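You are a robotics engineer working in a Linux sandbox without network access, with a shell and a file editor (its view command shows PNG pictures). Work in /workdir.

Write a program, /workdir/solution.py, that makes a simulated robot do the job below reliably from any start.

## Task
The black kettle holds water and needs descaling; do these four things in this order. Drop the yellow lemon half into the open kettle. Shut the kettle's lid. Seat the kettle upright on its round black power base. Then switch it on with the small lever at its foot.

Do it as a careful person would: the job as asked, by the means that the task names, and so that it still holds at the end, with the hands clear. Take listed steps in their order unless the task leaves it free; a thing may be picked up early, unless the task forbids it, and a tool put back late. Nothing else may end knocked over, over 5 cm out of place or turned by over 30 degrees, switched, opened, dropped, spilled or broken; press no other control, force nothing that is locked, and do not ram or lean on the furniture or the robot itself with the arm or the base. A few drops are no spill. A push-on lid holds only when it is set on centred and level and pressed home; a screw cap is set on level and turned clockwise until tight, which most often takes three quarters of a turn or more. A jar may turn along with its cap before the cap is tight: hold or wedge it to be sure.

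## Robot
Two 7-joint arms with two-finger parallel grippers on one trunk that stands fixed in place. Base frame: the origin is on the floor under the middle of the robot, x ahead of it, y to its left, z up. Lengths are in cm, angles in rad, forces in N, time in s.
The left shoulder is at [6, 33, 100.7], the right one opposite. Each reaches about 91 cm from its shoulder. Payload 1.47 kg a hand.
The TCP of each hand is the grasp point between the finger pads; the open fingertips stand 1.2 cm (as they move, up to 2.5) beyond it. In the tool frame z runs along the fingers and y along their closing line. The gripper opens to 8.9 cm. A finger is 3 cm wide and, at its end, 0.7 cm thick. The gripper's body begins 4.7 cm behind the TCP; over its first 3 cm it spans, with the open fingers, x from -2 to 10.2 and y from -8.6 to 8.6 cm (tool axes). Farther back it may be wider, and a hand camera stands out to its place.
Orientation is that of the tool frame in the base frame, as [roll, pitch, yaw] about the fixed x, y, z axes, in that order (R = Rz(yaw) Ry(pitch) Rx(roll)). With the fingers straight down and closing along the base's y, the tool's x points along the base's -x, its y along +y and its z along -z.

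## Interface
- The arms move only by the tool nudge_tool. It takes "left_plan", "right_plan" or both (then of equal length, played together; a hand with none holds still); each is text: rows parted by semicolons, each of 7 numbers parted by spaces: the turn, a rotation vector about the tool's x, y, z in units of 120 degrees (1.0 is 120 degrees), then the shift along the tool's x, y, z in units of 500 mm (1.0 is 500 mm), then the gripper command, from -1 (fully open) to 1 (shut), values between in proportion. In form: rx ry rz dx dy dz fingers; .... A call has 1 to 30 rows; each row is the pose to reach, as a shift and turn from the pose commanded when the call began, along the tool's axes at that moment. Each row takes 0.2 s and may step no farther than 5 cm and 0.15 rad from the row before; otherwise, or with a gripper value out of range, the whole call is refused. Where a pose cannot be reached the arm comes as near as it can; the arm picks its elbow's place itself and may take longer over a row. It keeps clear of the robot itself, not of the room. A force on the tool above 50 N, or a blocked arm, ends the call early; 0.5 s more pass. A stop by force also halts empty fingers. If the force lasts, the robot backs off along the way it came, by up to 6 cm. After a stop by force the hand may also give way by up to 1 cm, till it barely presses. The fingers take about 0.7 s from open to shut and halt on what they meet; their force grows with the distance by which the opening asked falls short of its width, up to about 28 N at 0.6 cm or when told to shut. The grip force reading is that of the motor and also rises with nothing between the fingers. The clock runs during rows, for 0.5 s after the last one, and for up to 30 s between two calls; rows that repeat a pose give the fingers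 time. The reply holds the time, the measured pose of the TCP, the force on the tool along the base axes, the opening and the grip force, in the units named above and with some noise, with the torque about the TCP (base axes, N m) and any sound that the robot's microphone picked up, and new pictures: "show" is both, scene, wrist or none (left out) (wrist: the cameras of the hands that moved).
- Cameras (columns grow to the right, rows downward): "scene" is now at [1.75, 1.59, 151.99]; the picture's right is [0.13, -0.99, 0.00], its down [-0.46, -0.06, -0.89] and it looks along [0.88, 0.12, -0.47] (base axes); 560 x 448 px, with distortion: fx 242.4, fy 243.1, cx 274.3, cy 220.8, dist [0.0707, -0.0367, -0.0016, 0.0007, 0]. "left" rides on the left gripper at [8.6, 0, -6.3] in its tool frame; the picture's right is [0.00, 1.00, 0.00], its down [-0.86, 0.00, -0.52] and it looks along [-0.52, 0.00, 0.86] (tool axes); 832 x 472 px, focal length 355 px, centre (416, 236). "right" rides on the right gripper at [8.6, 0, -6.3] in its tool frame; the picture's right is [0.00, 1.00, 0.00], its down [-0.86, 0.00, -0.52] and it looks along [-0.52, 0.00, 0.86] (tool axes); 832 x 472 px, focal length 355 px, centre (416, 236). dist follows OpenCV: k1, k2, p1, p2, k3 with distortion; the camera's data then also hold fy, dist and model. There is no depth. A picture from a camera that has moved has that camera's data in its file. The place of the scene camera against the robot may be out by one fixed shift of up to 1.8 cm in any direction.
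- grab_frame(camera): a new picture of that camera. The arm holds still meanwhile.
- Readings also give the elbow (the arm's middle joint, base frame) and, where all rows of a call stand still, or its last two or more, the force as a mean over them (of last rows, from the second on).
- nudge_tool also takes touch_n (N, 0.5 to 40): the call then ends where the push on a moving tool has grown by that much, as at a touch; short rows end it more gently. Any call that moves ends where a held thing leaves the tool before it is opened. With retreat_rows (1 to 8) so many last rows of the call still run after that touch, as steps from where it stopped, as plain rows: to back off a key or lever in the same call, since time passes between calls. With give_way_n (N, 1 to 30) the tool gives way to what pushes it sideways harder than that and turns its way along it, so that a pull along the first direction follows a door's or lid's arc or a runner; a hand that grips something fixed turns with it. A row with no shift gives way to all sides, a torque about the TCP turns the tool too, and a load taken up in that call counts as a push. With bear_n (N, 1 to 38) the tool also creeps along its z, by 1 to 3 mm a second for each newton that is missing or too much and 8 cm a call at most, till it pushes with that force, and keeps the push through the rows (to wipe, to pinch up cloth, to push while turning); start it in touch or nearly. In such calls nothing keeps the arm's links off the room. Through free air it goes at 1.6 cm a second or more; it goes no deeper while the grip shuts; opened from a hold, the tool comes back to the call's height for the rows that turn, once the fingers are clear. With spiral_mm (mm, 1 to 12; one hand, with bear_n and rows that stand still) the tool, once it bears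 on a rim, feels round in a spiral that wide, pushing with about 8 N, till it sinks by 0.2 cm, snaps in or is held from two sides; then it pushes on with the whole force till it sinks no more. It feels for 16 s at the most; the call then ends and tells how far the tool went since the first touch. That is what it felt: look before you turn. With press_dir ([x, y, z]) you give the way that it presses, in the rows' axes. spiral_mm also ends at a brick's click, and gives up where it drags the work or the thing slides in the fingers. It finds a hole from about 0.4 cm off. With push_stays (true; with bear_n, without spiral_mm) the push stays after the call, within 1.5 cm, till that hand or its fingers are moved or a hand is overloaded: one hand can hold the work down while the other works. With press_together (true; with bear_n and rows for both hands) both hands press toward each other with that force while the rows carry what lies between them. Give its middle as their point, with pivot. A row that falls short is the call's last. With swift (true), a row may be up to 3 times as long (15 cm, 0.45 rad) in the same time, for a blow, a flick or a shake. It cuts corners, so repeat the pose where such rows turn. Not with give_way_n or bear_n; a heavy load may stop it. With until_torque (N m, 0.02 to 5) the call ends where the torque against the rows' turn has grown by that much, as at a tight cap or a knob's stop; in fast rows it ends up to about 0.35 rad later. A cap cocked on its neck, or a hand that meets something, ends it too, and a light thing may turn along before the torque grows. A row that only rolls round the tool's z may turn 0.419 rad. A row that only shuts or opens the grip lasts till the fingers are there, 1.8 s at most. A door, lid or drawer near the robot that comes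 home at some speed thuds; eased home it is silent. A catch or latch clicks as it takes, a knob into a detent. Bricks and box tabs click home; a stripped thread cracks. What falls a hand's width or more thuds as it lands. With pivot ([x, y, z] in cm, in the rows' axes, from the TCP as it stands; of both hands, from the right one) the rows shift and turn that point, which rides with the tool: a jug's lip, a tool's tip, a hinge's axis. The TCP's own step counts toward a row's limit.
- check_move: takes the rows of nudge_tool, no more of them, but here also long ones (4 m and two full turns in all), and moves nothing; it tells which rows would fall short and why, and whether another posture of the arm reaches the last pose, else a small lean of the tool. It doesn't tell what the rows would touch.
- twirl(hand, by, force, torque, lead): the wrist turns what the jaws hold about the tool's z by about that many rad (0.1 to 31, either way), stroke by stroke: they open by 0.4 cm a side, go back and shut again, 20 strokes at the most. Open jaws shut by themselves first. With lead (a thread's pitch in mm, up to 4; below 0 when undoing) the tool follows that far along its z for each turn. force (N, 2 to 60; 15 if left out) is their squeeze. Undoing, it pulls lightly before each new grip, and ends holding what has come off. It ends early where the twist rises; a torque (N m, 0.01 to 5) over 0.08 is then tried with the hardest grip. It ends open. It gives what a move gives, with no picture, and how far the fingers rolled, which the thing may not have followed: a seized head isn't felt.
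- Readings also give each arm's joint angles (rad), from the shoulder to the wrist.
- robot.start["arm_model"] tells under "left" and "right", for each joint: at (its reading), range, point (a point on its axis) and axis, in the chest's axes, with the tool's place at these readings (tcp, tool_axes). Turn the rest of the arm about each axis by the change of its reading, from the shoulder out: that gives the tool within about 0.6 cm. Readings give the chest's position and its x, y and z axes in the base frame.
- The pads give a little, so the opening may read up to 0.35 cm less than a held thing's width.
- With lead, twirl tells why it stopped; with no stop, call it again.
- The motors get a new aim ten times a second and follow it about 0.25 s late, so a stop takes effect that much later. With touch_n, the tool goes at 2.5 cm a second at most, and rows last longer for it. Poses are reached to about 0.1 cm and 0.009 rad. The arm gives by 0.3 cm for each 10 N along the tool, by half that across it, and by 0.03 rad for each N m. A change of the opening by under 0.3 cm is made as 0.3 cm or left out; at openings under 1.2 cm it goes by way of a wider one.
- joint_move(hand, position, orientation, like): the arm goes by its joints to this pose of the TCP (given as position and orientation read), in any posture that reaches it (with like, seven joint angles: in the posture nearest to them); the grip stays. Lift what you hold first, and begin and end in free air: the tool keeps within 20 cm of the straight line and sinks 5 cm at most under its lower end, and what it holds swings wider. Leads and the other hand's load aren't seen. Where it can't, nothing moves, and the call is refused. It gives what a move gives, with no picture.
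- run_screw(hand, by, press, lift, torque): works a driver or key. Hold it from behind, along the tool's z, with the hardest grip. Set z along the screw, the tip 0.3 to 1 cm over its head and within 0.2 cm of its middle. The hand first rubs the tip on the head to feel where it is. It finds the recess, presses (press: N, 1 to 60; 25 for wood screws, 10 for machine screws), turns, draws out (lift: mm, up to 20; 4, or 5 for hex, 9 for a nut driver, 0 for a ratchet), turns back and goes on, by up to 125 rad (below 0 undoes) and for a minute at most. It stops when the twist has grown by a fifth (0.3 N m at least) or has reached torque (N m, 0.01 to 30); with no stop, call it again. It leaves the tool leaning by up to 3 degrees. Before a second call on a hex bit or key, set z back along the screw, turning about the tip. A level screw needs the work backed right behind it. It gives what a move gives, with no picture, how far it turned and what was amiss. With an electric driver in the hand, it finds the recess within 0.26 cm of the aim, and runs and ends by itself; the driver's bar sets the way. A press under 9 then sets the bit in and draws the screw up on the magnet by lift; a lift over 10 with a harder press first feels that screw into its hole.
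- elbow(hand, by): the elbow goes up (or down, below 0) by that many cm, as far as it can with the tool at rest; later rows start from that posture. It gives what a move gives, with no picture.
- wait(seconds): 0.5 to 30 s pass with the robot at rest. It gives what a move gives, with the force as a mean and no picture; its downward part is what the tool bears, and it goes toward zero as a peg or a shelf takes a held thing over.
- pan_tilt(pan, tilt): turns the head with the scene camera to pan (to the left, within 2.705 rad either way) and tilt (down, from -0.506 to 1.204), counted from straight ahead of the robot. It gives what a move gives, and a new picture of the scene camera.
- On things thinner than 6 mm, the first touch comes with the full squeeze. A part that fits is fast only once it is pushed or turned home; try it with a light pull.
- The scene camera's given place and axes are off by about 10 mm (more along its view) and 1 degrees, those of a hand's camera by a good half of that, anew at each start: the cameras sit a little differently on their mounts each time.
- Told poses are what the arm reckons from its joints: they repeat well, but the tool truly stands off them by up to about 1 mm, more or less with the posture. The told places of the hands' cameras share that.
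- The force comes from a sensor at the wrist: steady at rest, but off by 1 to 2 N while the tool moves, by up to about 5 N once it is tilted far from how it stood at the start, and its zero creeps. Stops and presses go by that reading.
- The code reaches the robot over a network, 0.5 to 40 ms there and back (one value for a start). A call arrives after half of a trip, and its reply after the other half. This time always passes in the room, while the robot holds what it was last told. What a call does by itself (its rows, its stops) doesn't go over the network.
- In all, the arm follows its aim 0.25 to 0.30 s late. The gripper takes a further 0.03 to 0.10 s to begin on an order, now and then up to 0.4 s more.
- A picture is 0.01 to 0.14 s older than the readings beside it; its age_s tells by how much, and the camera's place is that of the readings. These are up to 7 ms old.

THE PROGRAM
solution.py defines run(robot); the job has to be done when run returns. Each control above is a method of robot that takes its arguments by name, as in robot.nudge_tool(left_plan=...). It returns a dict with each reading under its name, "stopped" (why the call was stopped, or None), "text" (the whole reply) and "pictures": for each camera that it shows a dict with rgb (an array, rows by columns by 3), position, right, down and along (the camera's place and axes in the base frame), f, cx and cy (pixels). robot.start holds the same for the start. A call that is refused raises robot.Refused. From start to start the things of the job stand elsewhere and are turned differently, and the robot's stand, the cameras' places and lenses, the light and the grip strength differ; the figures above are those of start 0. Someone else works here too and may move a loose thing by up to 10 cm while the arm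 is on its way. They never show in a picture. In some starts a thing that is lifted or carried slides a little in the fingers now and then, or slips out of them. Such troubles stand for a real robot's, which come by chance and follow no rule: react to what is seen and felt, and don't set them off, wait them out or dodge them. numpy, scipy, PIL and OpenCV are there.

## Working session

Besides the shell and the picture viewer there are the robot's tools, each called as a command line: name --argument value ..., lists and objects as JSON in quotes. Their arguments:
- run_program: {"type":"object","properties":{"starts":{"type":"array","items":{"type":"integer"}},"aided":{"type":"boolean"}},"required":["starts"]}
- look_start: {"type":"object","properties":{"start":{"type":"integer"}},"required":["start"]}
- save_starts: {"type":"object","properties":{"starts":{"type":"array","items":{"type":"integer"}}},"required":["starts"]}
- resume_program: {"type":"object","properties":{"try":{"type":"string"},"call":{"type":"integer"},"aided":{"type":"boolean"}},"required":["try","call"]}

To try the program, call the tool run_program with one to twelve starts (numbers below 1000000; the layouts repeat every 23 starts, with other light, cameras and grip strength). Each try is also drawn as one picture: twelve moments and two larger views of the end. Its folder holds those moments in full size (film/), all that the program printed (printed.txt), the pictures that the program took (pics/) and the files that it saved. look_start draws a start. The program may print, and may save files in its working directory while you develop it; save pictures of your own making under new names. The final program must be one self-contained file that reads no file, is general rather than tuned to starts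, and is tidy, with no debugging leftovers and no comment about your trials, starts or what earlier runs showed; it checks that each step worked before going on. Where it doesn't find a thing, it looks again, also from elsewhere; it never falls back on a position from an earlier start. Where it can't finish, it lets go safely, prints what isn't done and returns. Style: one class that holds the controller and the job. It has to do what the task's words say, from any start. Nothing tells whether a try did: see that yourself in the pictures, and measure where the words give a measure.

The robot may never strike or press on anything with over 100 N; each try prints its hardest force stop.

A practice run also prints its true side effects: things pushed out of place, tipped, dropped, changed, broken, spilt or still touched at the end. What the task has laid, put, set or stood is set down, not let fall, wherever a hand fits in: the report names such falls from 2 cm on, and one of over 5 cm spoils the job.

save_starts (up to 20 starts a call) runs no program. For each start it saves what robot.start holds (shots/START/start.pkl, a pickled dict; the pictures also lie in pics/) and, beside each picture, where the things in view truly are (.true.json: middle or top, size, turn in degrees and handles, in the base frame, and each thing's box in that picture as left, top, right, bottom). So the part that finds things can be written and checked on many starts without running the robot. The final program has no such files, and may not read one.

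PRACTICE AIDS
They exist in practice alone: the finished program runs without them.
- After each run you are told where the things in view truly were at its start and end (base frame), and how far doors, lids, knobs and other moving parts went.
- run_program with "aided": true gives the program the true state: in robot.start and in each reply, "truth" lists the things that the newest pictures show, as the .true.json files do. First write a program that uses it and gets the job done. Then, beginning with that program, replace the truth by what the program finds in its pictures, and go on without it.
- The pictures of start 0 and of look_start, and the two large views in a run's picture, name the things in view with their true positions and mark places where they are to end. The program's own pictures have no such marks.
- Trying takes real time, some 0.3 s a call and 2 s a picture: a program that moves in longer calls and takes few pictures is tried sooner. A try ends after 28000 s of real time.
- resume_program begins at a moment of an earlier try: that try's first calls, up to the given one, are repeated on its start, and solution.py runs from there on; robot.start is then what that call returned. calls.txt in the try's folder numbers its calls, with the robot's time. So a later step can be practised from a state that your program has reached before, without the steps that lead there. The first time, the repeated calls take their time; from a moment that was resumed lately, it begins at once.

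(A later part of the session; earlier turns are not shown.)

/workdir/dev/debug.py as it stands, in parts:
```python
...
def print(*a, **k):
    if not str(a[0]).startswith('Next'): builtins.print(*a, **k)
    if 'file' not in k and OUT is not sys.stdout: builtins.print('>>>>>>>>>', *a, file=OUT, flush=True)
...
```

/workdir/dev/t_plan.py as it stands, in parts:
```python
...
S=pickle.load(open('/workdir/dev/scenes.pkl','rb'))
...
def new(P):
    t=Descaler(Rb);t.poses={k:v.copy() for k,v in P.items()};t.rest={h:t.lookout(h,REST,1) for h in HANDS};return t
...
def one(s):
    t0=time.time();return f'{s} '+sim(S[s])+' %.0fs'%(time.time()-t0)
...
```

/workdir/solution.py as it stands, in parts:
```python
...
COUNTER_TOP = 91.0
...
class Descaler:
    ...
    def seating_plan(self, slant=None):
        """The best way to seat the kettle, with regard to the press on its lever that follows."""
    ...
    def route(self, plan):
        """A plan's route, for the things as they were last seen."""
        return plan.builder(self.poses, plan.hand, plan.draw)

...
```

```bash
cd /workdir; rm -rf src_v6; cp -r src src_v6; cat dev/t_plan.py | head -60; ls runs | tail -5; ls runs | awk -F_ '{print $NF}' | sort -n | uniq | tr '\n' ' '
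```

```text
import os; os.environ['OMP_NUM_THREADS']='1'
exec(open('/workdir/solution.py').read().split('\nimport pickle, time')[0])
import pickle,sys,time,json,glob
np.set_printoptions(precision=1,suppress=True,linewidth=200)
S=pickle.load(open('/workdir/dev/scenes.pkl','rb'))
class Rb: start={'head pan, tilt':[0,0]}
def new(P):
    t=Descaler(Rb);t.poses={k:v.copy() for k,v in P.items()};t.rest={h:t.lookout(h,REST,1) for h in HANDS};return t
def end(t,p):
    g=t.route(p).path[-1];t.poses['kettle']=np.r_[g[0][0],g[1][0],0,0]
def shift(t):
    hs=[handle_hold,tow_hold]+[rim_hold]*(t.lid=='open'); ps=[t.best_plan(partial(shift_route,h)) for h in hs]; p=min(ps,key=lambda p:p.cost)
    o=' SHIFT(%s now %.1f)'%(' '.join('%.1f'%p.cost for p in ps),awkwardness(t.poses,t.poses['kettle'][:3],t.poses['kettle'][3])); t.shifts+=1
    if p.cost>=100: return o+' STUCK',False
    k=t.poses['kettle'].copy(); end(t,p); d=t.poses['kettle']-k
    return o+p.hand[0]+'[%.0f %.0f %.0f]'%(d[0],d[1],57.3*d[3]),True
def sim(P):
    t=new(P);o='';stage=0
    while t.shifts<7:
        if stage==0:
            a,b=min([(t.plan(take_route,h),t.plan(drop_route,h)) for h in HANDS],key=lambda p:p[0].cost+p[1].cost);o+=' lemon %s %.1f %.1f'%(a.hand[0],a.cost,b.cost)
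            if max(a.cost,b.cost)<100: del t.poses['lemon'];stage=1;continue
        elif stage==1:
            a=t.best_plan(lid_route);b=t.seating_plan();o+=' lid %s %.1f (%.1f)'%(a.hand[0],a.cost,b.cost)
            if max(a.cost,b.cost)<(7 if t.shifts<3 else 100): t.lid='shut';stage=2;continue
        elif stage==2:
            a=t.seating_plan();o+=' seat %s %.1f'%(a.hand[0],a.cost)
            if a.cost<100:
                end(t,a);a=t.best_plan(lever_route);o+=' lever %s %.1f'%(a.hand[0],a.cost)
                return ('OK  ' if a.cost<100 else 'FAIL')+o
        s,ok=shift(t);o+=s
        if not ok: break
    return 'FAIL'+o
def one(s):
    t0=time.time();return f'{s} '+sim(S[s])+' %.0fs'%(time.time()-t0)
if __name__=='__main__':
    from multiprocessing import Pool
    with Pool(2) as p:
        for o in p.imap(one,list(map(int,sys.argv[1:]))): print(o,flush=True)
051_start245
051_start263
051_start274
051_start38
051_start61
start0 start1 start10 start100 start101 start102 start103 start11 start115 start117 start118 start119 start12 start120 start122 start125 start13 start14 start148 start15 start16 start17 start171 start18 start19 start194 start2 start20 start21 start217 start22 start23 start231 start233 start236 start237 start24 start240 start244 start245 start246 start248 start249 start25 start250 start251 start253 start256 start258 start26 start260 start263 start267 start268 start269 start27 start270 start271 start274 start28 start29 start3 start30 start31 start32 start33 start34 start38 start4 start41 start44 start46 start47 start48 start49 start5 start50 start51 start52 start53 start54 start55 start56 start57 start6 start61 start69 start7 start71 start72 start73 start74 start75 start76 start77 start79 start8 start9 start92 start93 start94 start95 start96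 start97 start98 start99 
```

```bash
cd /workdir; cat > dev/t_slant.py <<'EOF'
exec(open('/workdir/dev/t_plan.py').read().split("def one(s)")[0])
t=new(S[10]); t.poses.pop('lemon',None); t.lid='shut'
b=t.poses['base']
for yaw in (0.5,2.5,-2.0):
  t.poses['kettle']=np.r_[b[:2]+0.5,COUNTER_TOP+2.2,yaw,0,0]
  for sl in (0.0,1.1,-1.1):
    p=t.seating_plan(sl); print(yaw,sl,p.hand,round(float(p.cost),1), [np.round(o[0],1).tolist() for o,_ in t.route(p).path] if p.cost<100 else '')
EOF
timeout 500 python3 dev/t_slant.py; grep -c debug solution.py; grep -n "pickle\|open(" solution.py
```

```text
0.5 0.0 left inf 
0.5 1.1 left inf 
0.5 -1.1 left inf 
2.5 0.0 right 82.9 [[90.7, -20.3, 95.2], [92.0, -7.9, 95.2], [92.0, -7.9, 93.6], [91.1, -14.4, 93.6], [90.2, -20.8, 93.6], [90.2, -20.8, 92.6]]
2.5 1.1 right 4.4 [[90.7, -20.3, 95.2], [77.3, -19.7, 95.2], [77.3, -19.7, 93.6], [83.7, -20.2, 93.6], [90.2, -20.8, 93.6], [90.2, -20.8, 92.6]]
2.5 -1.1 right 214.4 
-2.0 0.0 right 2.9 [[90.7, -20.3, 95.2], [85.7, -8.6, 95.2], [85.7, -8.6, 93.6], [87.9, -14.7, 93.6], [90.2, -20.8, 93.6], [90.2, -20.8, 92.6]]
-2.0 1.1 right 2.9 [[90.7, -20.3, 95.2], [77.2, -20.0, 95.2], [77.2, -20.0, 93.6], [83.7, -20.4, 93.6], [90.2, -20.8, 93.6], [90.2, -20.8, 92.6]]
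-2.0 -1.1 right 4.5 [[90.7, -20.3, 95.2], [91.8, -7.9, 95.2], [91.8, -7.9, 93.6], [91.0, -14.3, 93.6], [90.2, -20.8, 93.6], [90.2, -20.8, 92.6]]
0
```

run_program --starts '[276,277,278,279,280,281,282,283,284,285,286,287]'

```text
start 276: the program ran to its end; ended at 238 s after 199 calls; force stops 0; side effects: none; picture: runs/052_start276/film.png
truly, at the start (base frame, cm): lemon half middle [60.2, 29.9, 93.0], turned -132.0 degrees; kettle middle [72.2, -10.4, 100.8], turned -178.0 degrees; kettle lid middle [70.0, -10.5, 116.6], turned to 81.8 degrees (shut 0.0, open 82.0); kettle base top [84.7, 6.0, 92.7], turned -82.0 degrees; kettle switch middle [69.5, -0.8, 93.2], turned to 0.0 degrees (shut 0.0, open 14.0)
truly, at the end (base frame, cm): kettle middle [81.9, 4.5, 102.4], turned -156.0 degrees; kettle lid middle [84.5, 5.6, 112.5], turned to -0.0 degrees (shut 0.0, open 82.0); kettle switch middle [75.8, 12.3, 93.9], turned to 14.0 degrees (shut 0.0, open 14.0); sponge middle [59.8, 43.0, 92.6]
truly, parts that move: kettle lid turns from 0 (shut) to 82 (open) degrees: 81.8 at the start, -0 to 81.8 on the way, -0 at the end; kettle switch turns from 0 (shut) to 14 (open) degrees: 0 at the start, 0 to 14 on the way, 14 at the end; top sink unit drawer slides from 0 (shut) to 475 (open) mm: 0 at the start, 0 to 0 on the way, 0 at the end; second sink unit drawer slides from 0 (shut) to 475 (open) mm: 0 at the start, 0 to 0 on the way, 0 at the end
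Next: drop the lemon into the kettle.
Next: drop the lemon into the kettle.
Next: shut the lid.
Next: seat the kettle on its base.
Next: switch the kettle on.
Done.

start 277: the program ran to its end; ended at 201 s after 161 calls; force stops 0; side effects: none; picture: runs/052_start277/film.png
truly, at the start (base frame, cm): lemon half middle [88.7, 30.8, 93.0], turned -8.0 degrees; kettle middle [49.2, 14.5, 100.8], turned -116.0 degrees; kettle lid middle [48.3, 12.5, 116.6], turned to 81.8 degrees (shut 0.0, open 82.0); kettle base top [79.3, -13.0, 92.7], turned -170.0 degrees; kettle switch middle [39.4, 16.6, 93.2], turned to 0.0 degrees (shut 0.0, open 14.0)
truly, at the end (base frame, cm): kettle middle [76.9, -15.4, 102.4], turned -134.0 degrees; kettle lid middle [78.9, -13.4, 112.5], turned to -0.0 degrees (shut 0.0, open 82.0); kettle switch middle [68.4, -10.4, 93.9], turned to 14.0 degrees (shut 0.0, open 14.0); kettle base plug middle [80.2, -24.0, 108.0], turned -135.0 degrees
truly, parts that move: kettle lid turns from 0 (shut) to 82 (open) degrees: 81.8 at the start, -0 to 81.8 on the way, -0 at the end; kettle switch turns from 0 (shut) to 14 (open) degrees: 0 at the start, 0 to 14 on the way, 14 at the end; top sink unit drawer slides from 0 (shut) to 475 (open) mm: 0 at the start, 0 to 0 on the way, 0 at the end; second sink unit drawer slides from 0 (shut) to 475 (open) mm: 0 at the start, 0 to 0 on the way, 0 at the end; tap lever turns from 0 (shut) to 40 (open) degrees: -0 at the start, -0 to -0 on the way, -0 at the end
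Next: drop the lemon into the kettle.
Next: shut the lid.
Next: seat the kettle on its base.
Next: switch the kettle on.
Done.

start 278: the program ran to its end; ended at 193 s after 159 calls; force stops 0; side effects: none; picture: runs/052_start278/film.png
truly, at the start (base frame, cm): lemon half middle [57.4, 25.4, 93.0], turned 171.0 degrees; kettle middle [58.5, 7.2, 100.8], turned -94.0 degrees; kettle lid middle [58.4, 5.1, 116.6], turned to 81.8 degrees (shut 0.0, open 82.0); kettle base top [79.2, -0.8, 92.7], turned 92.0 degrees; kettle switch middle [48.7, 5.6, 93.2], turned to 0.0 degrees (shut 0.0, open 14.0)
truly, at the end (base frame, cm): kettle middle [78.3, -4.0, 102.4], turned -106.0 degrees; kettle lid middle [79.1, -1.4, 112.5], turned to -0.0 degrees (shut 0.0, open 82.0); kettle switch middle [68.5, -3.6, 93.9], turned to 14.0 degrees (shut 0.0, open 14.0); sponge middle [59.8, 43.0, 92.6]
truly, parts that move: kettle lid turns from 0 (shut) to 82 (open) degrees: 81.8 at the start, -0 to 81.8 on the way, -0 at the end; kettle switch turns from 0 (shut) to 14 (open) degrees: 0 at the start, 0 to 14 on the way, 14 at the end; top sink unit drawer slides from 0 (shut) to 475 (open) mm: 0 at the start, 0 to 0 on the way, 0 at the end; second sink unit drawer slides from 0 (shut) to 475 (open) mm: 0 at the start, 0 to 0 on the way, 0 at the end
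Next: drop the lemon into the kettle.
Next: shut the lid.
Next: seat the kettle on its base.
Next: switch the kettle on.
Done.

start 279: the program ran to its end; ended at 286 s after 208 calls; force stops 0; side effects: none; picture: runs/052_start279/film.png
truly, at the start (base frame, cm): lemon half middle [57.0, 22.1, 93.0], turned 32.0 degrees; kettle middle [60.7, 3.6, 100.8], turned 82.0 degrees; kettle lid middle [60.9, 5.7, 116.6], turned to 81.8 degrees (shut 0.0, open 82.0); kettle base top [87.7, 13.5, 92.7], turned 173.0 degrees; kettle switch middle [70.6, 4.6, 93.2], turned to 0.0 degrees (shut 0.0, open 14.0)
truly, at the end (base frame, cm): kettle middle [84.8, 12.0, 102.4], turned -148.0 degrees; kettle lid middle [87.2, 13.4, 112.5], turned to -0.0 degrees (shut 0.0, open 82.0); kettle switch middle [77.8, 18.8, 93.9], turned to 14.0 degrees (shut 0.0, open 14.0); sponge middle [59.8, 38.0, 92.6]
truly, parts that move: kettle lid turns from 0 (shut) to 82 (open) degrees: 81.8 at the start, -0 to 81.9 on the way, -0 at the end; kettle switch turns from 0 (shut) to 14 (open) degrees: 0 at the start, 0 to 14 on the way, 14 at the end; top sink unit drawer slides from 0 (shut) to 475 (open) mm: 0 at the start, 0 to 0 on the way, 0 at the end; second sink unit drawer slides from 0 (shut) to 475 (open) mm: 0 at the start, 0 to 0 on the way, 0 at the end; tap spout turns from 0 (shut) to 60 (open) degrees: 0 at the start, 0 to 0 on the way, 0 at the end
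Next: drop the lemon into the kettle.
Next: shut the lid.
Next: shut the lid.
Next: seat the kettle on its base.
Next: switch the kettle on.
Done.

start 280: the program ran to its end; ended at 205 s after 160 calls; force stops 0; side effects: none; picture: runs/052_start280/film.png
truly, at the start (base frame, cm): lemon half middle [73.2, 9.8, 93.0], turned 54.0 degrees; kettle middle [64.0, -13.4, 100.8], turned -130.0 degrees; kettle lid middle [62.6, -15.1, 116.6], turned to 81.8 degrees (shut 0.0, open 82.0); kettle base top [94.5, 19.7, 92.7], turned -174.0 degrees; kettle switch middle [55.0, -9.1, 93.2], turned to 0.0 degrees (shut 0.0, open 14.0)
truly, at the end (base frame, cm): kettle middle [92.5, 18.0, 102.4], turned -139.0 degrees; kettle lid middle [94.6, 19.8, 112.5], turned to -0.0 degrees (shut 0.0, open 82.0); kettle switch middle [84.4, 23.7, 93.9], turned to 14.0 degrees (shut 0.0, open 14.0); sponge middle [59.8, 38.0, 92.6]
truly, parts that move: kettle lid turns from 0 (shut) to 82 (open) degrees: 81.8 at the start, -0 to 81.8 on the way, -0 at the end; kettle switch turns from 0 (shut) to 14 (open) degrees: 0 at the start, 0 to 14 on the way, 14 at the end; top sink unit drawer slides from 0 (shut) to 475 (open) mm: 0 at the start, 0 to 0 on the way, 0 at the end; second sink unit drawer slides from 0 (shut) to 475 (open) mm: 0 at the start, 0 to 0 on the way, 0 at the end; third sink unit drawer slides from 0 (shut) to 475 (open) mm: 0 at the start, 0 to 0 on the way, 0 at the end; tap spout turns from 0 (shut) to 60 (open) degrees: 0 at the start, 0 to 0 on the way, 0 at the end
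Next: drop the lemon into the kettle.
Next: shut the lid.
Next: seat the kettle on its base.
Next: switch the kettle on.
Done.

start 281: the program ran to its end; ended at 205 s after 164 calls; force stops 0; side effects: none; picture: runs/052_start281/film.png
truly, at the start (base frame, cm): lemon half middle [71.3, 42.4, 93.0], turned -127.0 degrees; kettle middle [57.7, -12.1, 100.8], turned 89.0 degrees; kettle lid middle [57.7, -9.9, 116.6], turned to 81.8 degrees (shut 0.0, open 82.0); kettle base top [84.7, 0.9, 92.7], turned -101.0 degrees; kettle switch middle [67.4, -9.9, 93.2], turned to 0.0 degrees (shut 0.0, open 14.0)
truly, at the end (base frame, cm): kettle middle [82.0, 2.4, 102.4], turned 155.0 degrees; kettle lid middle [84.6, 1.2, 112.5], turned to -0.0 degrees (shut 0.0, open 82.0); kettle switch middle [84.0, 12.1, 93.8], turned to 14.0 degrees (shut 0.0, open 14.0); sponge middle [59.8, 38.0, 92.6]
truly, parts that move: kettle lid turns from 0 (shut) to 82 (open) degrees: 81.8 at the start, -0 to 81.9 on the way, -0 at the end; kettle switch turns from 0 (shut) to 14 (open) degrees: 0 at the start, 0 to 14 on the way, 14 at the end; top sink unit drawer slides from 0 (shut) to 475 (open) mm: 0 at the start, 0 to 0 on the way, 0 at the end; tap lever turns from 0 (shut) to 40 (open) degrees: -0 at the start, -0 to -0 on the way, -0 at the end; second sink unit drawer slides from 0 (shut) to 475 (open) mm: 0 at the start, 0 to 0 on the way, 0 at the end
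Next: drop the lemon into the kettle.
Next: shut the lid.
Next: seat the kettle on its base.
Next: switch the kettle on.
Done.

start 282: the program ran to its end; ended at 184 s after 155 calls; force stops 0; side effects: none; picture: runs/052_start282/film.png
truly, at the start (base frame, cm): lemon half middle [58.8, 35.2, 93.0], turned 110.0 degrees; kettle middle [52.8, 8.5, 100.8], turned -5.0 degrees; kettle lid middle [55.0, 8.4, 116.6], turned to 81.8 degrees (shut 0.0, open 82.0); kettle base top [73.3, -16.6, 92.7], turned 98.0 degrees; kettle switch middle [54.3, -1.3, 93.2], turned to 0.0 degrees (shut 0.0, open 14.0)
truly, at the end (base frame, cm): kettle middle [72.6, -19.8, 102.4], turned -107.0 degrees; kettle lid middle [73.5, -17.1, 112.5], turned to -0.0 degrees (shut 0.0, open 82.0); kettle switch middle [62.7, -19.2, 93.9], turned to 14.0 degrees (shut 0.0, open 14.0); kettle base plug middle [80.2, -24.0, 108.0], turned -135.0 degrees; kettle base cord middle [73.2, -29.4, 97.5]
truly, parts that move: kettle lid turns from 0 (shut) to 82 (open) degrees: 81.8 at the start, -0 to 81.8 on the way, -0 at the end; kettle switch turns from 0 (shut) to 14 (open) degrees: 0 at the start, 0 to 14 on the way, 14 at the end; top sink unit drawer slides from 0 (shut) to 475 (open) mm: 0 at the start, 0 to 0 on the way, 0 at the end; second sink unit drawer slides from 0 (shut) to 475 (open) mm: 0 at the start, 0 to 0 on the way, 0 at the end
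Next: drop the lemon into the kettle.
Next: shut the lid.
Next: seat the kettle on its base.
Next: switch the kettle on.
Done.

start 283: the program ran to its end; ended at 248 s after 185 calls; force stops 0; side effects: none; picture: runs/052_start283/film.png
truly, at the start (base frame, cm): lemon half middle [79.1, 23.7, 93.0], turned 87.0 degrees; kettle middle [80.9, -17.7, 100.8], turned 8.0 degrees; kettle lid middle [83.0, -17.3, 116.6], turned to 81.8 degrees (shut 0.0, open 82.0); kettle base top [70.1, 5.5, 92.7], turned 166.0 degrees; kettle switch middle [84.6, -26.9, 93.2], turned to 0.0 degrees (shut 0.0, open 14.0)
truly, at the end (base frame, cm): kettle middle [71.7, 2.6, 102.4], turned -62.0 degrees; kettle lid middle [70.4, 5.1, 112.5], turned to -0.0 degrees (shut 0.0, open 82.0); kettle switch middle [64.4, -3.9, 93.9], turned to 14.0 degrees (shut 0.0, open 14.0); sponge middle [59.8, 38.0, 92.6]
truly, parts that move: kettle lid turns from 0 (shut) to 82 (open) degrees: 81.8 at the start, -0 to 81.8 on the way, -0 at the end; kettle switch turns from 0 (shut) to 14 (open) degrees: 0 at the start, 0 to 14 on the way, 14 at the end; top sink unit drawer slides from 0 (shut) to 475 (open) mm: 0 at the start, 0 to 0 on the way, 0 at the end; second sink unit drawer slides from 0 (shut) to 475 (open) mm: 0 at the start, 0 to 0 on the way, 0 at the end
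Next: drop the lemon into the kettle.
Next: shut the lid.
Next: shut the lid.
Next: seat the kettle on its base.
Next: switch the kettle on.
Done.

start 284: the program ran to its end; ended at 200 s after 157 calls; force stops 0; side effects: none; picture: runs/052_start284/film.png
truly, at the start (base frame, cm): lemon half middle [69.3, 29.3, 93.0], turned -55.0 degrees; kettle middle [60.4, -1.6, 100.8], turned -90.0 degrees; kettle lid middle [60.4, -3.7, 116.6], turned to 81.8 degrees (shut 0.0, open 82.0); kettle base top [89.6, -16.5, 92.7], turned -53.0 degrees; kettle switch middle [50.7, -4.0, 93.2], turned to 0.0 degrees (shut 0.0, open 14.0)
truly, at the end (base frame, cm): kettle middle [88.4, -19.4, 102.4], turned -116.0 degrees; kettle lid middle [89.7, -16.9, 112.5], turned to -0.0 degrees (shut 0.0, open 82.0); kettle switch middle [78.8, -17.3, 93.9], turned to 14.0 degrees (shut 0.0, open 14.0); sponge middle [59.8, 33.0, 92.6]
truly, parts that move: kettle lid turns from 0 (shut) to 82 (open) degrees: 81.8 at the start, -0 to 81.8 on the way, -0 at the end; kettle switch turns from 0 (shut) to 14 (open) degrees: 0 at the start, 0 to 14 on the way, 14 at the end; top sink unit drawer slides from 0 (shut) to 475 (open) mm: 0 at the start, 0 to 0 on the way, 0 at the end; second sink unit drawer slides from 0 (shut) to 475 (open) mm: 0 at the start, 0 to 0 on the way, 0 at the end
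Next: drop the lemon into the kettle.
Next: shut the lid.
Next: seat the kettle on its base.
Next: switch the kettle on.
Done.

start 285: the program ran to its end; ended at 201 s after 164 calls; force stops 0; side effects: none; picture: runs/052_start285/film.png
truly, at the start (base frame, cm): lemon half middle [56.9, 17.2, 93.0], turned -55.0 degrees; kettle middle [78.9, -19.3, 100.8], turned -66.0 degrees; kettle lid middle [79.8, -21.3, 116.6], turned to 81.8 degrees (shut 0.0, open 82.0); kettle base top [86.2, 9.0, 92.7], turned 176.0 degrees; kettle switch middle [71.0, -25.4, 93.2], turned to 0.0 degrees (shut 0.0, open 14.0)
truly, at the end (base frame, cm): kettle middle [85.8, 6.0, 102.4], turned -101.0 degrees; kettle lid middle [86.4, 8.7, 112.5], turned to -0.0 degrees (shut 0.0, open 82.0); kettle switch middle [76.0, 5.5, 93.9], turned to 14.0 degrees (shut 0.0, open 14.0); sponge middle [64.8, 33.0, 92.6]
truly, parts that move: kettle lid turns from 0 (shut) to 82 (open) degrees: 81.8 at the start, -0 to 81.8 on the way, -0 at the end; kettle switch turns from 0 (shut) to 14 (open) degrees: 0 at the start, 0 to 14 on the way, 14 at the end; top sink unit drawer slides from 0 (shut) to 475 (open) mm: 0 at the start, 0 to 0 on the way, 0 at the end; second sink unit drawer slides from 0 (shut) to 475 (open) mm: 0 at the start, 0 to 0 on the way, 0 at the end
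Next: drop the lemon into the kettle.
Next: shut the lid.
Next: seat the kettle on its base.
Next: switch the kettle on.
Done.

start 286: the program ran to its end; ended at 386 s after 303 calls; force stops 0; side effects: none; picture: runs/052_start286/film.png
truly, at the start (base frame, cm): lemon half middle [93.7, 21.4, 93.0], turned -3.0 degrees; kettle middle [64.5, 8.5, 100.8], turned -137.0 degrees; kettle lid middle [63.0, 7.0, 116.6], turned to 81.8 degrees (shut 0.0, open 82.0); kettle base top [90.2, -20.8, 92.7], turned 60.0 degrees; kettle switch middle [56.2, 13.9, 93.2], turned to 0.0 degrees (shut 0.0, open 14.0)
truly, at the end (base frame, cm): kettle middle [88.7, -23.0, 102.4], turned -122.0 degrees; kettle lid middle [90.2, -20.7, 112.5], turned to -0.0 degrees (shut 0.0, open 82.0); kettle switch middle [79.3, -20.0, 93.9], turned to 14.0 degrees (shut 0.0, open 14.0)
truly, parts that move: kettle lid turns from 0 (shut) to 82 (open) degrees: 81.8 at the start, -0 to 82 on the way, -0 at the end; kettle switch turns from 0 (shut) to 14 (open) degrees: 0 at the start, 0 to 14 on the way, 14 at the end; top sink unit drawer slides from 0 (shut) to 475 (open) mm: 0 at the start, 0 to 0 on the way, 0 at the end; second sink unit drawer slides from 0 (shut) to 475 (open) mm: 0 at the start, 0 to 0 on the way, 0 at the end
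Next: drop the lemon into the kettle.
Next: drop the lemon into the kettle.
Next: shut the lid.
Next: seat the kettle on its base.
Next: seat the kettle on its base.
Next: switch the kettle on.
Done.

start 287: the program ran to its end; ended at 222 s after 178 calls; force stops 0; side effects: none; picture: runs/052_start287/film.png
truly, at the start (base frame, cm): lemon half middle [69.4, 8.3, 93.0], turned 90.0 degrees; kettle middle [59.3, -10.3, 100.8], turned 96.0 degrees; kettle lid middle [59.0, -8.1, 116.6], turned to 81.8 degrees (shut 0.0, open 82.0); kettle switch middle [68.6, -6.9, 93.2], turned to 0.0 degrees (shut 0.0, open 14.0)
truly, at the end (base frame, cm): kettle middle [78.5, -11.8, 102.4], turned 156.0 degrees; kettle lid middle [81.1, -13.0, 112.5], turned to -0.0 degrees (shut 0.0, open 82.0); kettle switch middle [80.2, -2.1, 93.9], turned to 14.0 degrees (shut 0.0, open 14.0); sponge middle [64.8, 38.0, 92.6]
truly, parts that move: kettle lid turns from 0 (shut) to 82 (open) degrees: 81.8 at the start, -0 to 81.8 on the way, -0 at the end; kettle switch turns from 0 (shut) to 14 (open) degrees: 0 at the start, 0 to 14 on the way, 14 at the end; top sink unit drawer slides from 0 (shut) to 475 (open) mm: 0 at the start, 0 to 0 on the way, 0 at the end; second sink unit drawer slides from 0 (shut) to 475 (open) mm: 0 at the start, 0 to 0 on the way, 0 at the end; third sink unit drawer slides from 0 (shut) to 475 (open) mm: 0 at the start, 0 to 0 on the way, 0 at the end
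Next: drop the lemon into the kettle.
Next: shut the lid.
Next: seat the kettle on its base.
Next: switch the kettle on.
Done.
```

View /workdir/runs/052_start286/film.png

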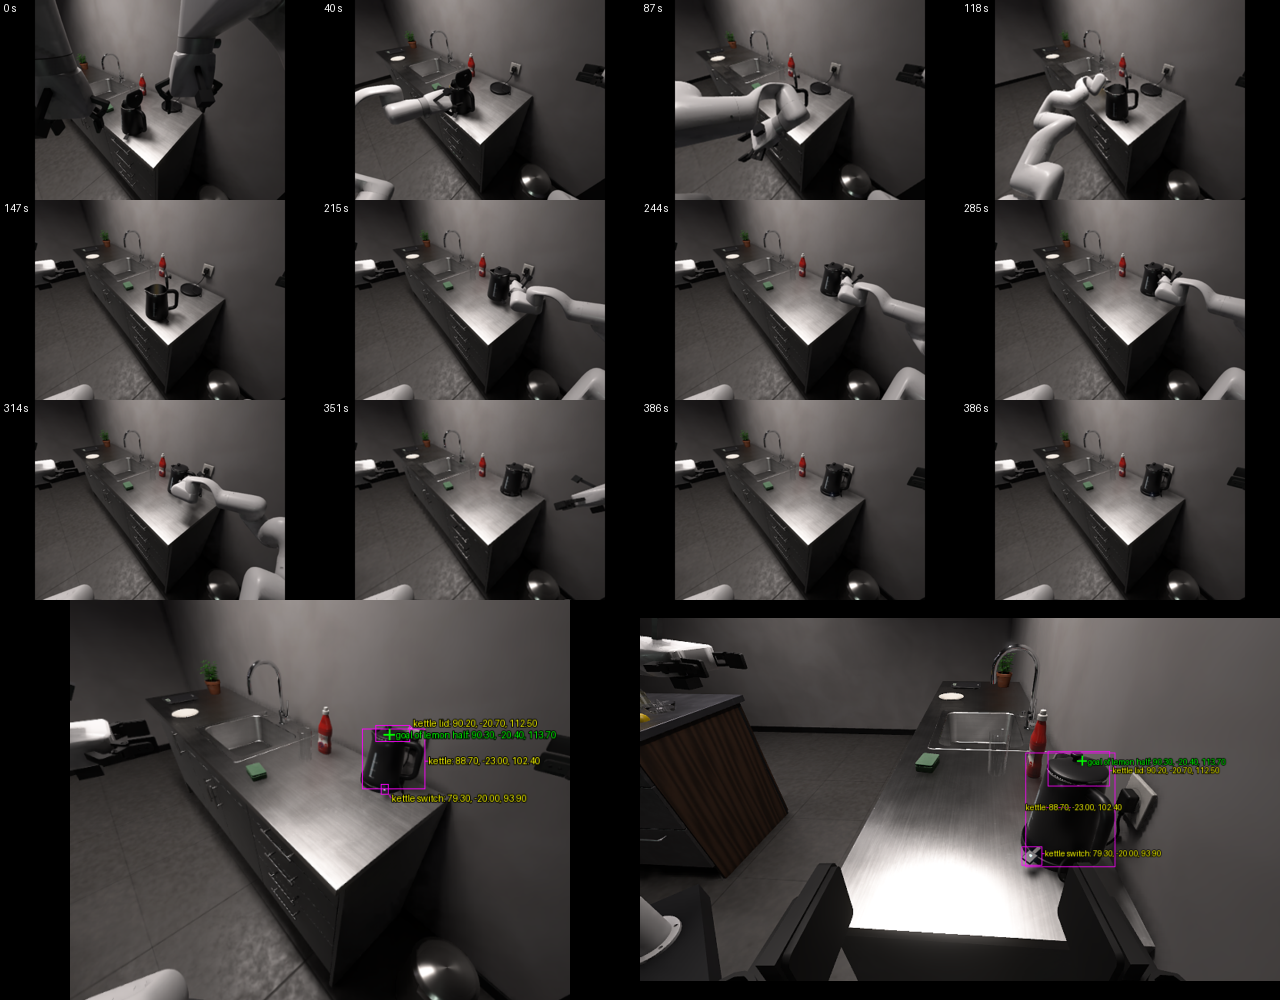

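```bash
cd /workdir; ls runs/052_start286 runs/052_start286/film; ls runs/052_start286/pics | head -12; head -c 1500 runs/052_start286/calls.txt; ls dev
```

```text
runs/052_start286:
calls.txt
film
film.png
pics
printed.txt
solution.py

runs/052_start286/film:
00_0s.png
01_40s.png
02_87s.png
03_118s.png
04_147s.png
05_215s.png
06_244s.png
07_285s.png
08_314s.png
09_351s.png
10_386s.png
11_386s.png
000_left.json
000_left.png
000_right.json
000_right.png
000_scene.json
000_scene.png
011_scene.json
011_scene.png
012_scene.json
012_scene.png
013_left.json
013_left.png
1 1.6 s joint_move
2 3.0 s joint_move
3 4.3 s joint_move
4 5.5 s joint_move
5 6.9 s joint_move
6 8.1 s joint_move
7 9.4 s joint_move
8 10.7 s joint_move
9 11.8 s pan_tilt
10 11.8 s grab_frame
11 11.9 s grab_frame
12 12.0 s grab_frame
13 28.1 s nudge_tool
14 29.7 s joint_move
15 31.1 s joint_move
16 32.4 s joint_move
17 33.8 s joint_move
18 35.3 s joint_move
19 37.5 s joint_move
20 39.7 s joint_move
21 39.7 s grab_frame
22 39.8 s grab_frame
23 39.9 s grab_frame
24 42.3 s nudge_tool
25 42.3 s grab_frame
26 42.4 s grab_frame
27 42.5 s grab_frame
28 44.9 s nudge_tool
29 48.5 s nudge_tool
30 50.1 s nudge_tool
31 52.5 s nudge_tool
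32 53.9 s nudge_tool
33 54.0 s grab_frame
34 54.0 s grab_frame
35 54.1 s grab_frame
36 55.9 s nudge_tool
37 55.9 s grab_frame
38 56.0 s grab_frame
39 56.0 s grab_frame
40 61.8 s nudge_tool
41 61.8 s grab_frame
42 61.9 s grab_frame
43 62.0 s grab_frame
44 64.4 s nudge_tool
45 66.8 s nudge_tool
46 67.8 s nudge_tool
47 68.8 s nudge_tool
48 69.8 s nudge_tool
49 70.8 s nudge_tool
50 73.9 s nudge_tool
51 74.0 s grab_frame
52 74.0 s grab_frame
53 74.1 s grab_frame
54 76.9 s nudge_tool
55 80.5 s nudge_tool
56 82.3 s nudge_tool
57 84.1 s joint_move
58 85.5 s joint_move
59 87.0 s joint_move
60 88.4 s joint_move
61 89.9 s joint_move
62 92.1 s joint_move
63 94.3 s nudge_tool
64 95.4 s pan_tilt
65 95.5 s grab_frame
66 95.5 s grab_frame
67 95.6 s grab_frame
68 100.0 s joint_move
69 101.3 s joint_move
70 102.5 s joint_move
71 103.8 s joint_move
72 105.9 s joint_move
73 armfit.py
base.py
cordpic.py
crops.py
debug.py
dims.pkl
e1.py
e10.py
e2.py
e3.py
e4.py
e5.py
e6.py
e7.py
e8.py
e9.py
ed.py
faults.py
faults2.py
faults3.py
fitdims.py
kin0.py
lib.py
mk.sh
mkres.py
mkres2.py
mont.py
park.py
q1.py
q10.py
q11.py
q12.py
q13.py
q14.py
q15.py
q16.py
q17.py
q18.py
q19.py
q19b.py
q2.py
q20.py
q21.py
q22.py
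q23.py
q24.py
q25.py
q26.py
q3.py
q30.py
q31.py
q32.py
q33.py
q34.py
q35.py
q36.py
q4.py
q5.py
q6.py
q7.py
q8.py
q9.py
rect.py
regress.py
replay.py
scenes.pkl
scenes.py
shape.py
summ.py
t1.py
t_arm.py
t_first.py
t_plan.py
t_see.py
t_slant.py
t_syn.py
x_cord.py
x_drop.py
x_frame.py
x_give.py
x_plough.py
x_res.py
x_rim.py
x_slip.py
x_slip2.py
x_sw.py
x_touch.py
x_wedge.py
```

run_program --starts '[288,289,290,291,292,293,294,295,296,297,298,299]'

```text
start 288: the program ran to its end; ended at 210 s after 182 calls; force stops 0; side effects: none; picture: runs/053_start288/film.png
truly, at the start (base frame, cm): lemon half middle [63.3, 26.9, 93.0], turned 150.0 degrees; kettle middle [65.2, 4.6, 100.8], turned -136.0 degrees; kettle lid middle [63.6, 3.0, 116.6], turned to 81.8 degrees (shut 0.0, open 82.0); kettle base top [93.7, 20.4, 92.7], turned 30.0 degrees; kettle switch middle [56.7, 9.8, 93.2], turned to 0.0 degrees (shut 0.0, open 14.0)
truly, at the end (base frame, cm): kettle middle [91.9, 18.5, 102.4], turned -138.0 degrees; kettle lid middle [94.0, 20.3, 112.5], turned to -0.0 degrees (shut 0.0, open 82.0); kettle switch middle [83.7, 24.0, 93.9], turned to 14.0 degrees (shut 0.0, open 14.0); sponge middle [64.8, 43.0, 92.6]
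truly, parts that move: kettle lid turns from 0 (shut) to 82 (open) degrees: 81.8 at the start, -0 to 81.8 on the way, -0 at the end; kettle switch turns from 0 (shut) to 14 (open) degrees: 0 at the start, 0 to 14 on the way, 14 at the end; top sink unit drawer slides from 0 (shut) to 475 (open) mm: 0 at the start, 0 to 0 on the way, 0 at the end; second sink unit drawer slides from 0 (shut) to 475 (open) mm: 0 at the start, 0 to 0 on the way, 0 at the end
Next: drop the lemon into the kettle.
Next: drop the lemon into the kettle.
Next: shut the lid.
Next: seat the kettle on its base.
Next: switch the kettle on.
Done.

start 289: the program ran to its end; ended at 185 s after 157 calls; force stops 0; side effects: none; picture: runs/053_start289/film.png
truly, at the start (base frame, cm): lemon half middle [62.6, 6.0, 93.0], turned -131.0 degrees; kettle middle [65.3, -15.7, 100.8], turned -89.0 degrees; kettle lid middle [65.4, -17.9, 116.6], turned to 81.8 degrees (shut 0.0, open 82.0); kettle base top [91.5, -8.2, 92.7], turned 64.0 degrees; kettle switch middle [55.7, -18.4, 93.2], turned to 0.0 degrees (shut 0.0, open 14.0)
truly, at the end (base frame, cm): kettle middle [89.8, -11.0, 102.4], turned -114.0 degrees; kettle lid middle [91.0, -8.5, 112.5], turned to -0.0 degrees (shut 0.0, open 82.0); kettle switch middle [80.2, -9.2, 93.8], turned to 14.0 degrees (shut 0.0, open 14.0); sponge middle [59.8, 38.0, 92.6]
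truly, parts that move: kettle lid turns from 0 (shut) to 82 (open) degrees: 81.8 at the start, -0 to 81.8 on the way, -0 at the end; kettle switch turns from 0 (shut) to 14 (open) degrees: 0 at the start, 0 to 14 on the way, 14 at the end; top sink unit drawer slides from 0 (shut) to 475 (open) mm: 0 at the start, 0 to 0 on the way, 0 at the end; second sink unit drawer slides from 0 (shut) to 475 (open) mm: 0 at the start, 0 to 0 on the way, 0 at the end
Next: drop the lemon into the kettle.
Next: shut the lid.
Next: seat the kettle on its base.
Next: switch the kettle on.
Done.

start 290: the program ran to its end; ended at 352 s after 270 calls; force stops 0; side effects: none; picture: runs/053_start290/film.png
truly, at the start (base frame, cm): lemon half middle [66.3, 10.2, 93.0], turned -175.0 degrees; kettle middle [69.2, -9.0, 100.8], turned -14.0 degrees; kettle lid middle [71.4, -9.5, 116.6], turned to 81.8 degrees (shut 0.0, open 82.0); kettle base top [84.5, 17.4, 92.7], turned 139.0 degrees; kettle switch middle [69.3, -18.9, 93.2], turned to 0.0 degrees (shut 0.0, open 14.0)
truly, at the end (base frame, cm): kettle middle [83.0, 14.6, 102.4], turned -123.0 degrees; kettle lid middle [84.6, 17.0, 112.5], turned to -0.0 degrees (shut 0.0, open 82.0); kettle switch middle [73.8, 17.9, 93.9], turned to 14.0 degrees (shut 0.0, open 14.0); sponge middle [59.8, 43.0, 92.6]
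truly, parts that move: kettle lid turns from 0 (shut) to 82 (open) degrees: 81.8 at the start, -0 to 81.9 on the way, -0 at the end; kettle switch turns from 0 (shut) to 14 (open) degrees: 0 at the start, 0 to 14 on the way, 14 at the end; top sink unit drawer slides from 0 (shut) to 475 (open) mm: 0 at the start, 0 to 0 on the way, 0 at the end; second sink unit drawer slides from 0 (shut) to 475 (open) mm: 0 at the start, 0 to 0 on the way, 0 at the end; third sink unit drawer slides from 0 (shut) to 475 (open) mm: 0 at the start, 0 to 0 on the way, 0 at the end
Next: drop the lemon into the kettle.
Next: shut the lid.
Next: shut the lid.
Next: seat the kettle on its base.
Next: seat the kettle on its base.
Next: switch the kettle on.
Done.

start 291: the program ran to its end; ended at 260 s after 206 calls; force stops 0; side effects: none; picture: runs/053_start291/film.png
truly, at the start (base frame, cm): lemon half middle [39.6, -33.2, 93.0], turned -78.0 degrees; kettle middle [42.5, -64.3, 100.8], turned 52.0 degrees; kettle lid middle [43.7, -62.6, 116.6], turned to 81.8 degrees (shut 0.0, open 82.0); kettle base top [75.8, -65.2, 92.7], turned -141.0 degrees; kettle switch middle [51.5, -68.4, 93.2], turned to 0.0 degrees (shut 0.0, open 14.0)
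truly, at the end (base frame, cm): kettle middle [72.8, -66.3, 102.4], turned -164.0 degrees; kettle lid middle [75.5, -65.6, 112.5], turned to -0.0 degrees (shut 0.0, open 82.0); kettle switch middle [67.9, -57.8, 93.9], turned to 14.0 degrees (shut 0.0, open 14.0)
truly, parts that move: kettle lid turns from 0 (shut) to 82 (open) degrees: 81.8 at the start, -0 to 81.9 on the way, -0 at the end; kettle switch turns from 0 (shut) to 14 (open) degrees: 0 at the start, 0 to 14 on the way, 14 at the end; top sink unit drawer slides from 0 (shut) to 475 (open) mm: 0 at the start, 0 to 0 on the way, 0 at the end; second sink unit drawer slides from 0 (shut) to 475 (open) mm: 0 at the start, 0 to 0 on the way, 0 at the end
Next: drop the lemon into the kettle.
Next: shut the lid.
Next: shut the lid.
Next: seat the kettle on its base.
Next: switch the kettle on.
Done.

start 292: the program ran to its end; ended at 281 s after 210 calls; force stops 0; side effects: none; picture: runs/053_start292/film.png
truly, at the start (base frame, cm): lemon half middle [52.1, 26.3, 93.0], turned -174.0 degrees; kettle middle [56.8, 5.8, 100.8], turned 87.0 degrees; kettle lid middle [56.8, 8.0, 116.6], turned to 81.8 degrees (shut 0.0, open 82.0); kettle base top [90.2, 9.0, 92.7], turned 92.0 degrees; kettle switch middle [66.5, 7.7, 93.2], turned to 0.0 degrees (shut 0.0, open 14.0)
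truly, at the end (base frame, cm): kettle middle [87.6, 7.5, 102.4], turned -152.0 degrees; kettle lid middle [90.1, 8.8, 112.5], turned to -0.0 degrees (shut 0.0, open 82.0); kettle switch middle [81.1, 14.9, 93.9], turned to 14.0 degrees (shut 0.0, open 14.0); sponge middle [59.8, 38.0, 92.6]
truly, parts that move: kettle lid turns from 0 (shut) to 82 (open) degrees: 81.8 at the start, -0 to 81.9 on the way, -0 at the end; kettle switch turns from 0 (shut) to 14 (open) degrees: 0 at the start, 0 to 14 on the way, 14 at the end; top sink unit drawer slides from 0 (shut) to 475 (open) mm: 0 at the start, 0 to 0 on the way, 0 at the end; second sink unit drawer slides from 0 (shut) to 475 (open) mm: 0 at the start, 0 to 0 on the way, 0 at the end
Next: drop the lemon into the kettle.
Next: shut the lid.
Next: shut the lid.
Next: seat the kettle on its base.
Next: switch the kettle on.
Done.

start 293: the program ran to its end; ended at 188 s after 150 calls; force stops 0; side effects: none; picture: runs/053_start293/film.png
truly, at the start (base frame, cm): lemon half middle [57.6, 19.3, 93.0], turned 156.0 degrees; kettle middle [63.6, -18.1, 100.8], turned -179.0 degrees; kettle lid middle [61.5, -18.1, 116.6], turned to 81.8 degrees (shut 0.0, open 82.0); kettle base top [80.1, 14.7, 92.7], turned -173.0 degrees; kettle switch middle [61.1, -8.4, 93.2], turned to 0.0 degrees (shut 0.0, open 14.0)
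truly, at the end (base frame, cm): kettle middle [77.3, 13.9, 102.4], turned -168.0 degrees; kettle lid middle [80.1, 14.4, 112.5], turned to -0.0 degrees (shut 0.0, open 82.0); kettle switch middle [73.1, 22.8, 93.9], turned to 14.0 degrees (shut 0.0, open 14.0); sponge middle [59.8, 38.0, 92.6]
truly, parts that move: kettle lid turns from 0 (shut) to 82 (open) degrees: 81.8 at the start, -0 to 81.8 on the way, -0 at the end; kettle switch turns from 0 (shut) to 14 (open) degrees: 0 at the start, 0 to 14 on the way, 14 at the end; top sink unit drawer slides from 0 (shut) to 475 (open) mm: 0 at the start, 0 to 0 on the way, 0 at the end; second sink unit drawer slides from 0 (shut) to 475 (open) mm: 0 at the start, 0 to 0 on the way, 0 at the end
Next: drop the lemon into the kettle.
Next: shut the lid.
Next: seat the kettle on its base.
Next: switch the kettle on.
Done.

start 294: the program ran to its end; ended at 246 s after 187 calls; force stops 0; side effects: none; picture: runs/053_start294/film.png
truly, at the start (base frame, cm): lemon half middle [51.3, 25.2, 93.0], turned -68.0 degrees; kettle middle [85.9, -18.0, 100.8], turned -173.0 degrees; kettle lid middle [83.7, -18.4, 116.6], turned to 81.8 degrees (shut 0.0, open 82.0); kettle base top [88.9, 14.3, 92.7], turned -113.0 degrees; kettle switch middle [82.3, -8.8, 93.2], turned to 0.0 degrees (shut 0.0, open 14.0)
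truly, at the end (base frame, cm): kettle middle [86.7, 12.6, 102.4], turned -141.0 degrees; kettle lid middle [88.9, 14.3, 112.5], turned to -0.0 degrees (shut 0.0, open 82.0); kettle switch middle [78.8, 18.5, 93.9], turned to 14.0 degrees (shut 0.0, open 14.0); sponge middle [59.8, 38.0, 92.6]
truly, parts that move: kettle lid turns from 0 (shut) to 82 (open) degrees: 81.8 at the start, -0 to 81.9 on the way, -0 at the end; kettle switch turns from 0 (shut) to 14 (open) degrees: 0 at the start, 0 to 14 on the way, 14 at the end; top sink unit drawer slides from 0 (shut) to 475 (open) mm: 0 at the start, 0 to 0 on the way, 0 at the end; second sink unit drawer slides from 0 (shut) to 475 (open) mm: 0 at the start, 0 to 0 on the way, 0 at the end
Next: drop the lemon into the kettle.
Next: shut the lid.
Next: shut the lid.
Next: seat the kettle on its base.
Next: switch the kettle on.
Done.

start 295: the program ran to its end; ended at 202 s after 174 calls; force stops 0; side effects: none; picture: runs/053_start295/film.png
truly, at the start (base frame, cm): lemon half middle [73.1, 27.6, 93.0], turned -83.0 degrees; kettle middle [49.9, 14.0, 100.8], turned 47.0 degrees; kettle lid middle [51.3, 15.6, 116.6], turned to 81.8 degrees (shut 0.0, open 82.0); kettle base top [69.6, -18.9, 92.7], turned -51.0 degrees; kettle switch middle [58.6, 9.1, 93.2], turned to 0.0 degrees (shut 0.0, open 14.0)
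truly, at the end (base frame, cm): kettle middle [68.3, -15.9, 102.4], turned 114.0 degrees; kettle lid middle [69.4, -18.4, 112.5], turned to -0.0 degrees (shut 0.0, open 82.0); kettle switch middle [76.1, -9.8, 93.9], turned to 13.8 degrees (shut 0.0, open 14.0); kettle base plug middle [80.2, -24.0, 108.0], turned -135.0 degrees
truly, parts that move: kettle lid turns from 0 (shut) to 82 (open) degrees: 81.8 at the start, -0 to 81.8 on the way, -0 at the end; kettle switch turns from 0 (shut) to 14 (open) degrees: 0 at the start, 0 to 14 on the way, 13.8 at the end; top sink unit drawer slides from 0 (shut) to 475 (open) mm: 0 at the start, 0 to 0 on the way, 0 at the end; second sink unit drawer slides from 0 (shut) to 475 (open) mm: 0 at the start, 0 to 0 on the way, 0 at the end
Next: drop the lemon into the kettle.
Next: shut the lid.
Next: seat the kettle on its base.
Next: switch the kettle on.
Done.

start 296: the program ran to its end; ended at 207 s after 160 calls; force stops 0; side effects: none; picture: runs/053_start296/film.png
truly, at the start (base frame, cm): lemon half middle [80.0, 21.4, 93.0], turned 34.0 degrees; kettle middle [58.5, 7.2, 100.8], turned 108.0 degrees; kettle lid middle [57.8, 9.2, 116.6], turned to 81.8 degrees (shut 0.0, open 82.0); kettle base top [91.1, -4.1, 92.7], turned -44.0 degrees; kettle switch middle [66.9, 12.5, 93.2], turned to 0.0 degrees (shut 0.0, open 14.0)
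truly, at the end (base frame, cm): kettle middle [87.8, -3.0, 102.4], turned 158.0 degrees; kettle lid middle [90.4, -4.1, 112.5], turned to -0.0 degrees (shut 0.0, open 82.0); kettle switch middle [89.2, 6.7, 93.9], turned to 14.0 degrees (shut 0.0, open 14.0); sponge middle [59.8, 43.0, 92.6]
truly, parts that move: kettle lid turns from 0 (shut) to 82 (open) degrees: 81.8 at the start, -0 to 81.8 on the way, -0 at the end; kettle switch turns from 0 (shut) to 14 (open) degrees: 0 at the start, 0 to 14 on the way, 14 at the end; top sink unit drawer slides from 0 (shut) to 475 (open) mm: 0 at the start, 0 to 0 on the way, 0 at the end; second sink unit drawer slides from 0 (shut) to 475 (open) mm: 0 at the start, 0 to 0 on the way, 0 at the end
Next: drop the lemon into the kettle.
Next: shut the lid.
Next: seat the kettle on its base.
Next: switch the kettle on.
Done.

start 297: the program ran to its end; ended at 205 s after 168 calls; force stops 0; side effects: none; picture: runs/053_start297/film.png
truly, at the start (base frame, cm): lemon half middle [42.2, 80.5, 93.0], turned 140.0 degrees; kettle middle [53.8, 32.0, 100.8], turned 70.0 degrees; kettle lid middle [54.5, 34.1, 116.6], turned to 81.8 degrees (shut 0.0, open 82.0); kettle base top [64.8, 76.1, 92.7], turned -19.0 degrees
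truly, at the end (base frame, cm): kettle middle [61.7, 74.7, 102.4], turned -158.0 degrees; kettle lid middle [64.4, 75.7, 112.5], turned to -0.0 degrees (shut 0.0, open 82.0); kettle switch middle [56.0, 82.6, 93.9], turned to 14.0 degrees (shut 0.0, open 14.0); sponge middle [15.4, 69.2, 92.6]; used highball glass middle [35.4, 84.9, 98.5], turned -135.0 degrees
truly, parts that move: kettle lid turns from 0 (shut) to 82 (open) degrees: 81.8 at the start, -0 to 81.8 on the way, -0 at the end; kettle switch turns from 0 (shut) to 14 (open) degrees: 0 at the start, 0 to 14 on the way, 14 at the end; top sink unit drawer slides from 0 (shut) to 475 (open) mm: 0 at the start, 0 to 0 on the way, 0 at the end; second sink unit drawer slides from 0 (shut) to 475 (open) mm: 0 at the start, 0 to 0 on the way, 0 at the end; tap spout turns from 0 (shut) to 60 (open) degrees: 0 at the start, 0 to 0 on the way, 0 at the end; tap lever turns from 0 (shut) to 40 (open) degrees: -0 at the start, -0 to -0 on the way, -0 at the end
Next: drop the lemon into the kettle.
Next: shut the lid.
Next: seat the kettle on its base.
Next: switch the kettle on.
Done.

start 298: the program ran to its end; ended at 198 s after 156 calls; force stops 0; side effects: none; picture: runs/053_start298/film.png
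truly, at the start (base frame, cm): lemon half middle [76.4, 12.7, 93.0], turned 121.0 degrees; kettle middle [64.0, -15.7, 100.8], turned -141.0 degrees; kettle lid middle [62.3, -17.1, 116.6], turned to 81.8 degrees (shut 0.0, open 82.0); kettle base top [93.1, 13.8, 92.7], turned 7.0 degrees; kettle switch middle [56.0, -9.7, 93.2], turned to 0.0 degrees (shut 0.0, open 14.0)
truly, at the end (base frame, cm): kettle middle [91.2, 12.0, 102.4], turned -139.0 degrees; kettle lid middle [93.3, 13.8, 112.5], turned to -0.0 degrees (shut 0.0, open 82.0); kettle switch middle [83.2, 17.7, 93.9], turned to 14.0 degrees (shut 0.0, open 14.0); sponge middle [59.8, 38.0, 92.6]
truly, parts that move: kettle lid turns from 0 (shut) to 82 (open) degrees: 81.8 at the start, -0 to 81.8 on the way, -0 at the end; kettle switch turns from 0 (shut) to 14 (open) degrees: 0 at the start, 0 to 14 on the way, 14 at the end; top sink unit drawer slides from 0 (shut) to 475 (open) mm: 0 at the start, 0 to 0 on the way, 0 at the end; second sink unit drawer slides from 0 (shut) to 475 (open) mm: 0 at the start, 0 to 0 on the way, 0 at the end; third sink unit drawer slides from 0 (shut) to 475 (open) mm: 0 at the start, 0 to 0 on the way, 0 at the end
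Next: drop the lemon into the kettle.
Next: shut the lid.
Next: seat the kettle on its base.
Next: switch the kettle on.
Done.

start 299: the program ran to its end; ended at 192 s after 156 calls; force stops 0; side effects: none; picture: runs/053_start299/film.png
truly, at the start (base frame, cm): lemon half middle [60.2, 29.9, 93.0], turned -132.0 degrees; kettle middle [72.2, -10.4, 100.8], turned -178.0 degrees; kettle lid middle [70.0, -10.5, 116.6], turned to 81.8 degrees (shut 0.0, open 82.0); kettle base top [84.7, 6.0, 92.7], turned -82.0 degrees; kettle switch middle [69.5, -0.8, 93.2], turned to 0.0 degrees (shut 0.0, open 14.0)
truly, at the end (base frame, cm): kettle middle [81.8, 5.0, 102.4], turned -159.0 degrees; kettle lid middle [84.4, 6.0, 112.5], turned to -0.0 degrees (shut 0.0, open 82.0); kettle switch middle [76.1, 13.1, 93.8], turned to 14.0 degrees (shut 0.0, open 14.0); sponge middle [59.8, 43.0, 92.6]
truly, parts that move: kettle lid turns from 0 (shut) to 82 (open) degrees: 81.8 at the start, -0 to 81.8 on the way, -0 at the end; kettle switch turns from 0 (shut) to 14 (open) degrees: 0 at the start, 0 to 14 on the way, 14 at the end; top sink unit drawer slides from 0 (shut) to 475 (open) mm: 0 at the start, 0 to 0 on the way, 0 at the end; second sink unit drawer slides from 0 (shut) to 475 (open) mm: 0 at the start, 0 to 0 on the way, 0 at the end
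Next: drop the lemon into the kettle.
Next: shut the lid.
Next: seat the kettle on its base.
Next: switch the kettle on.
Done.
```

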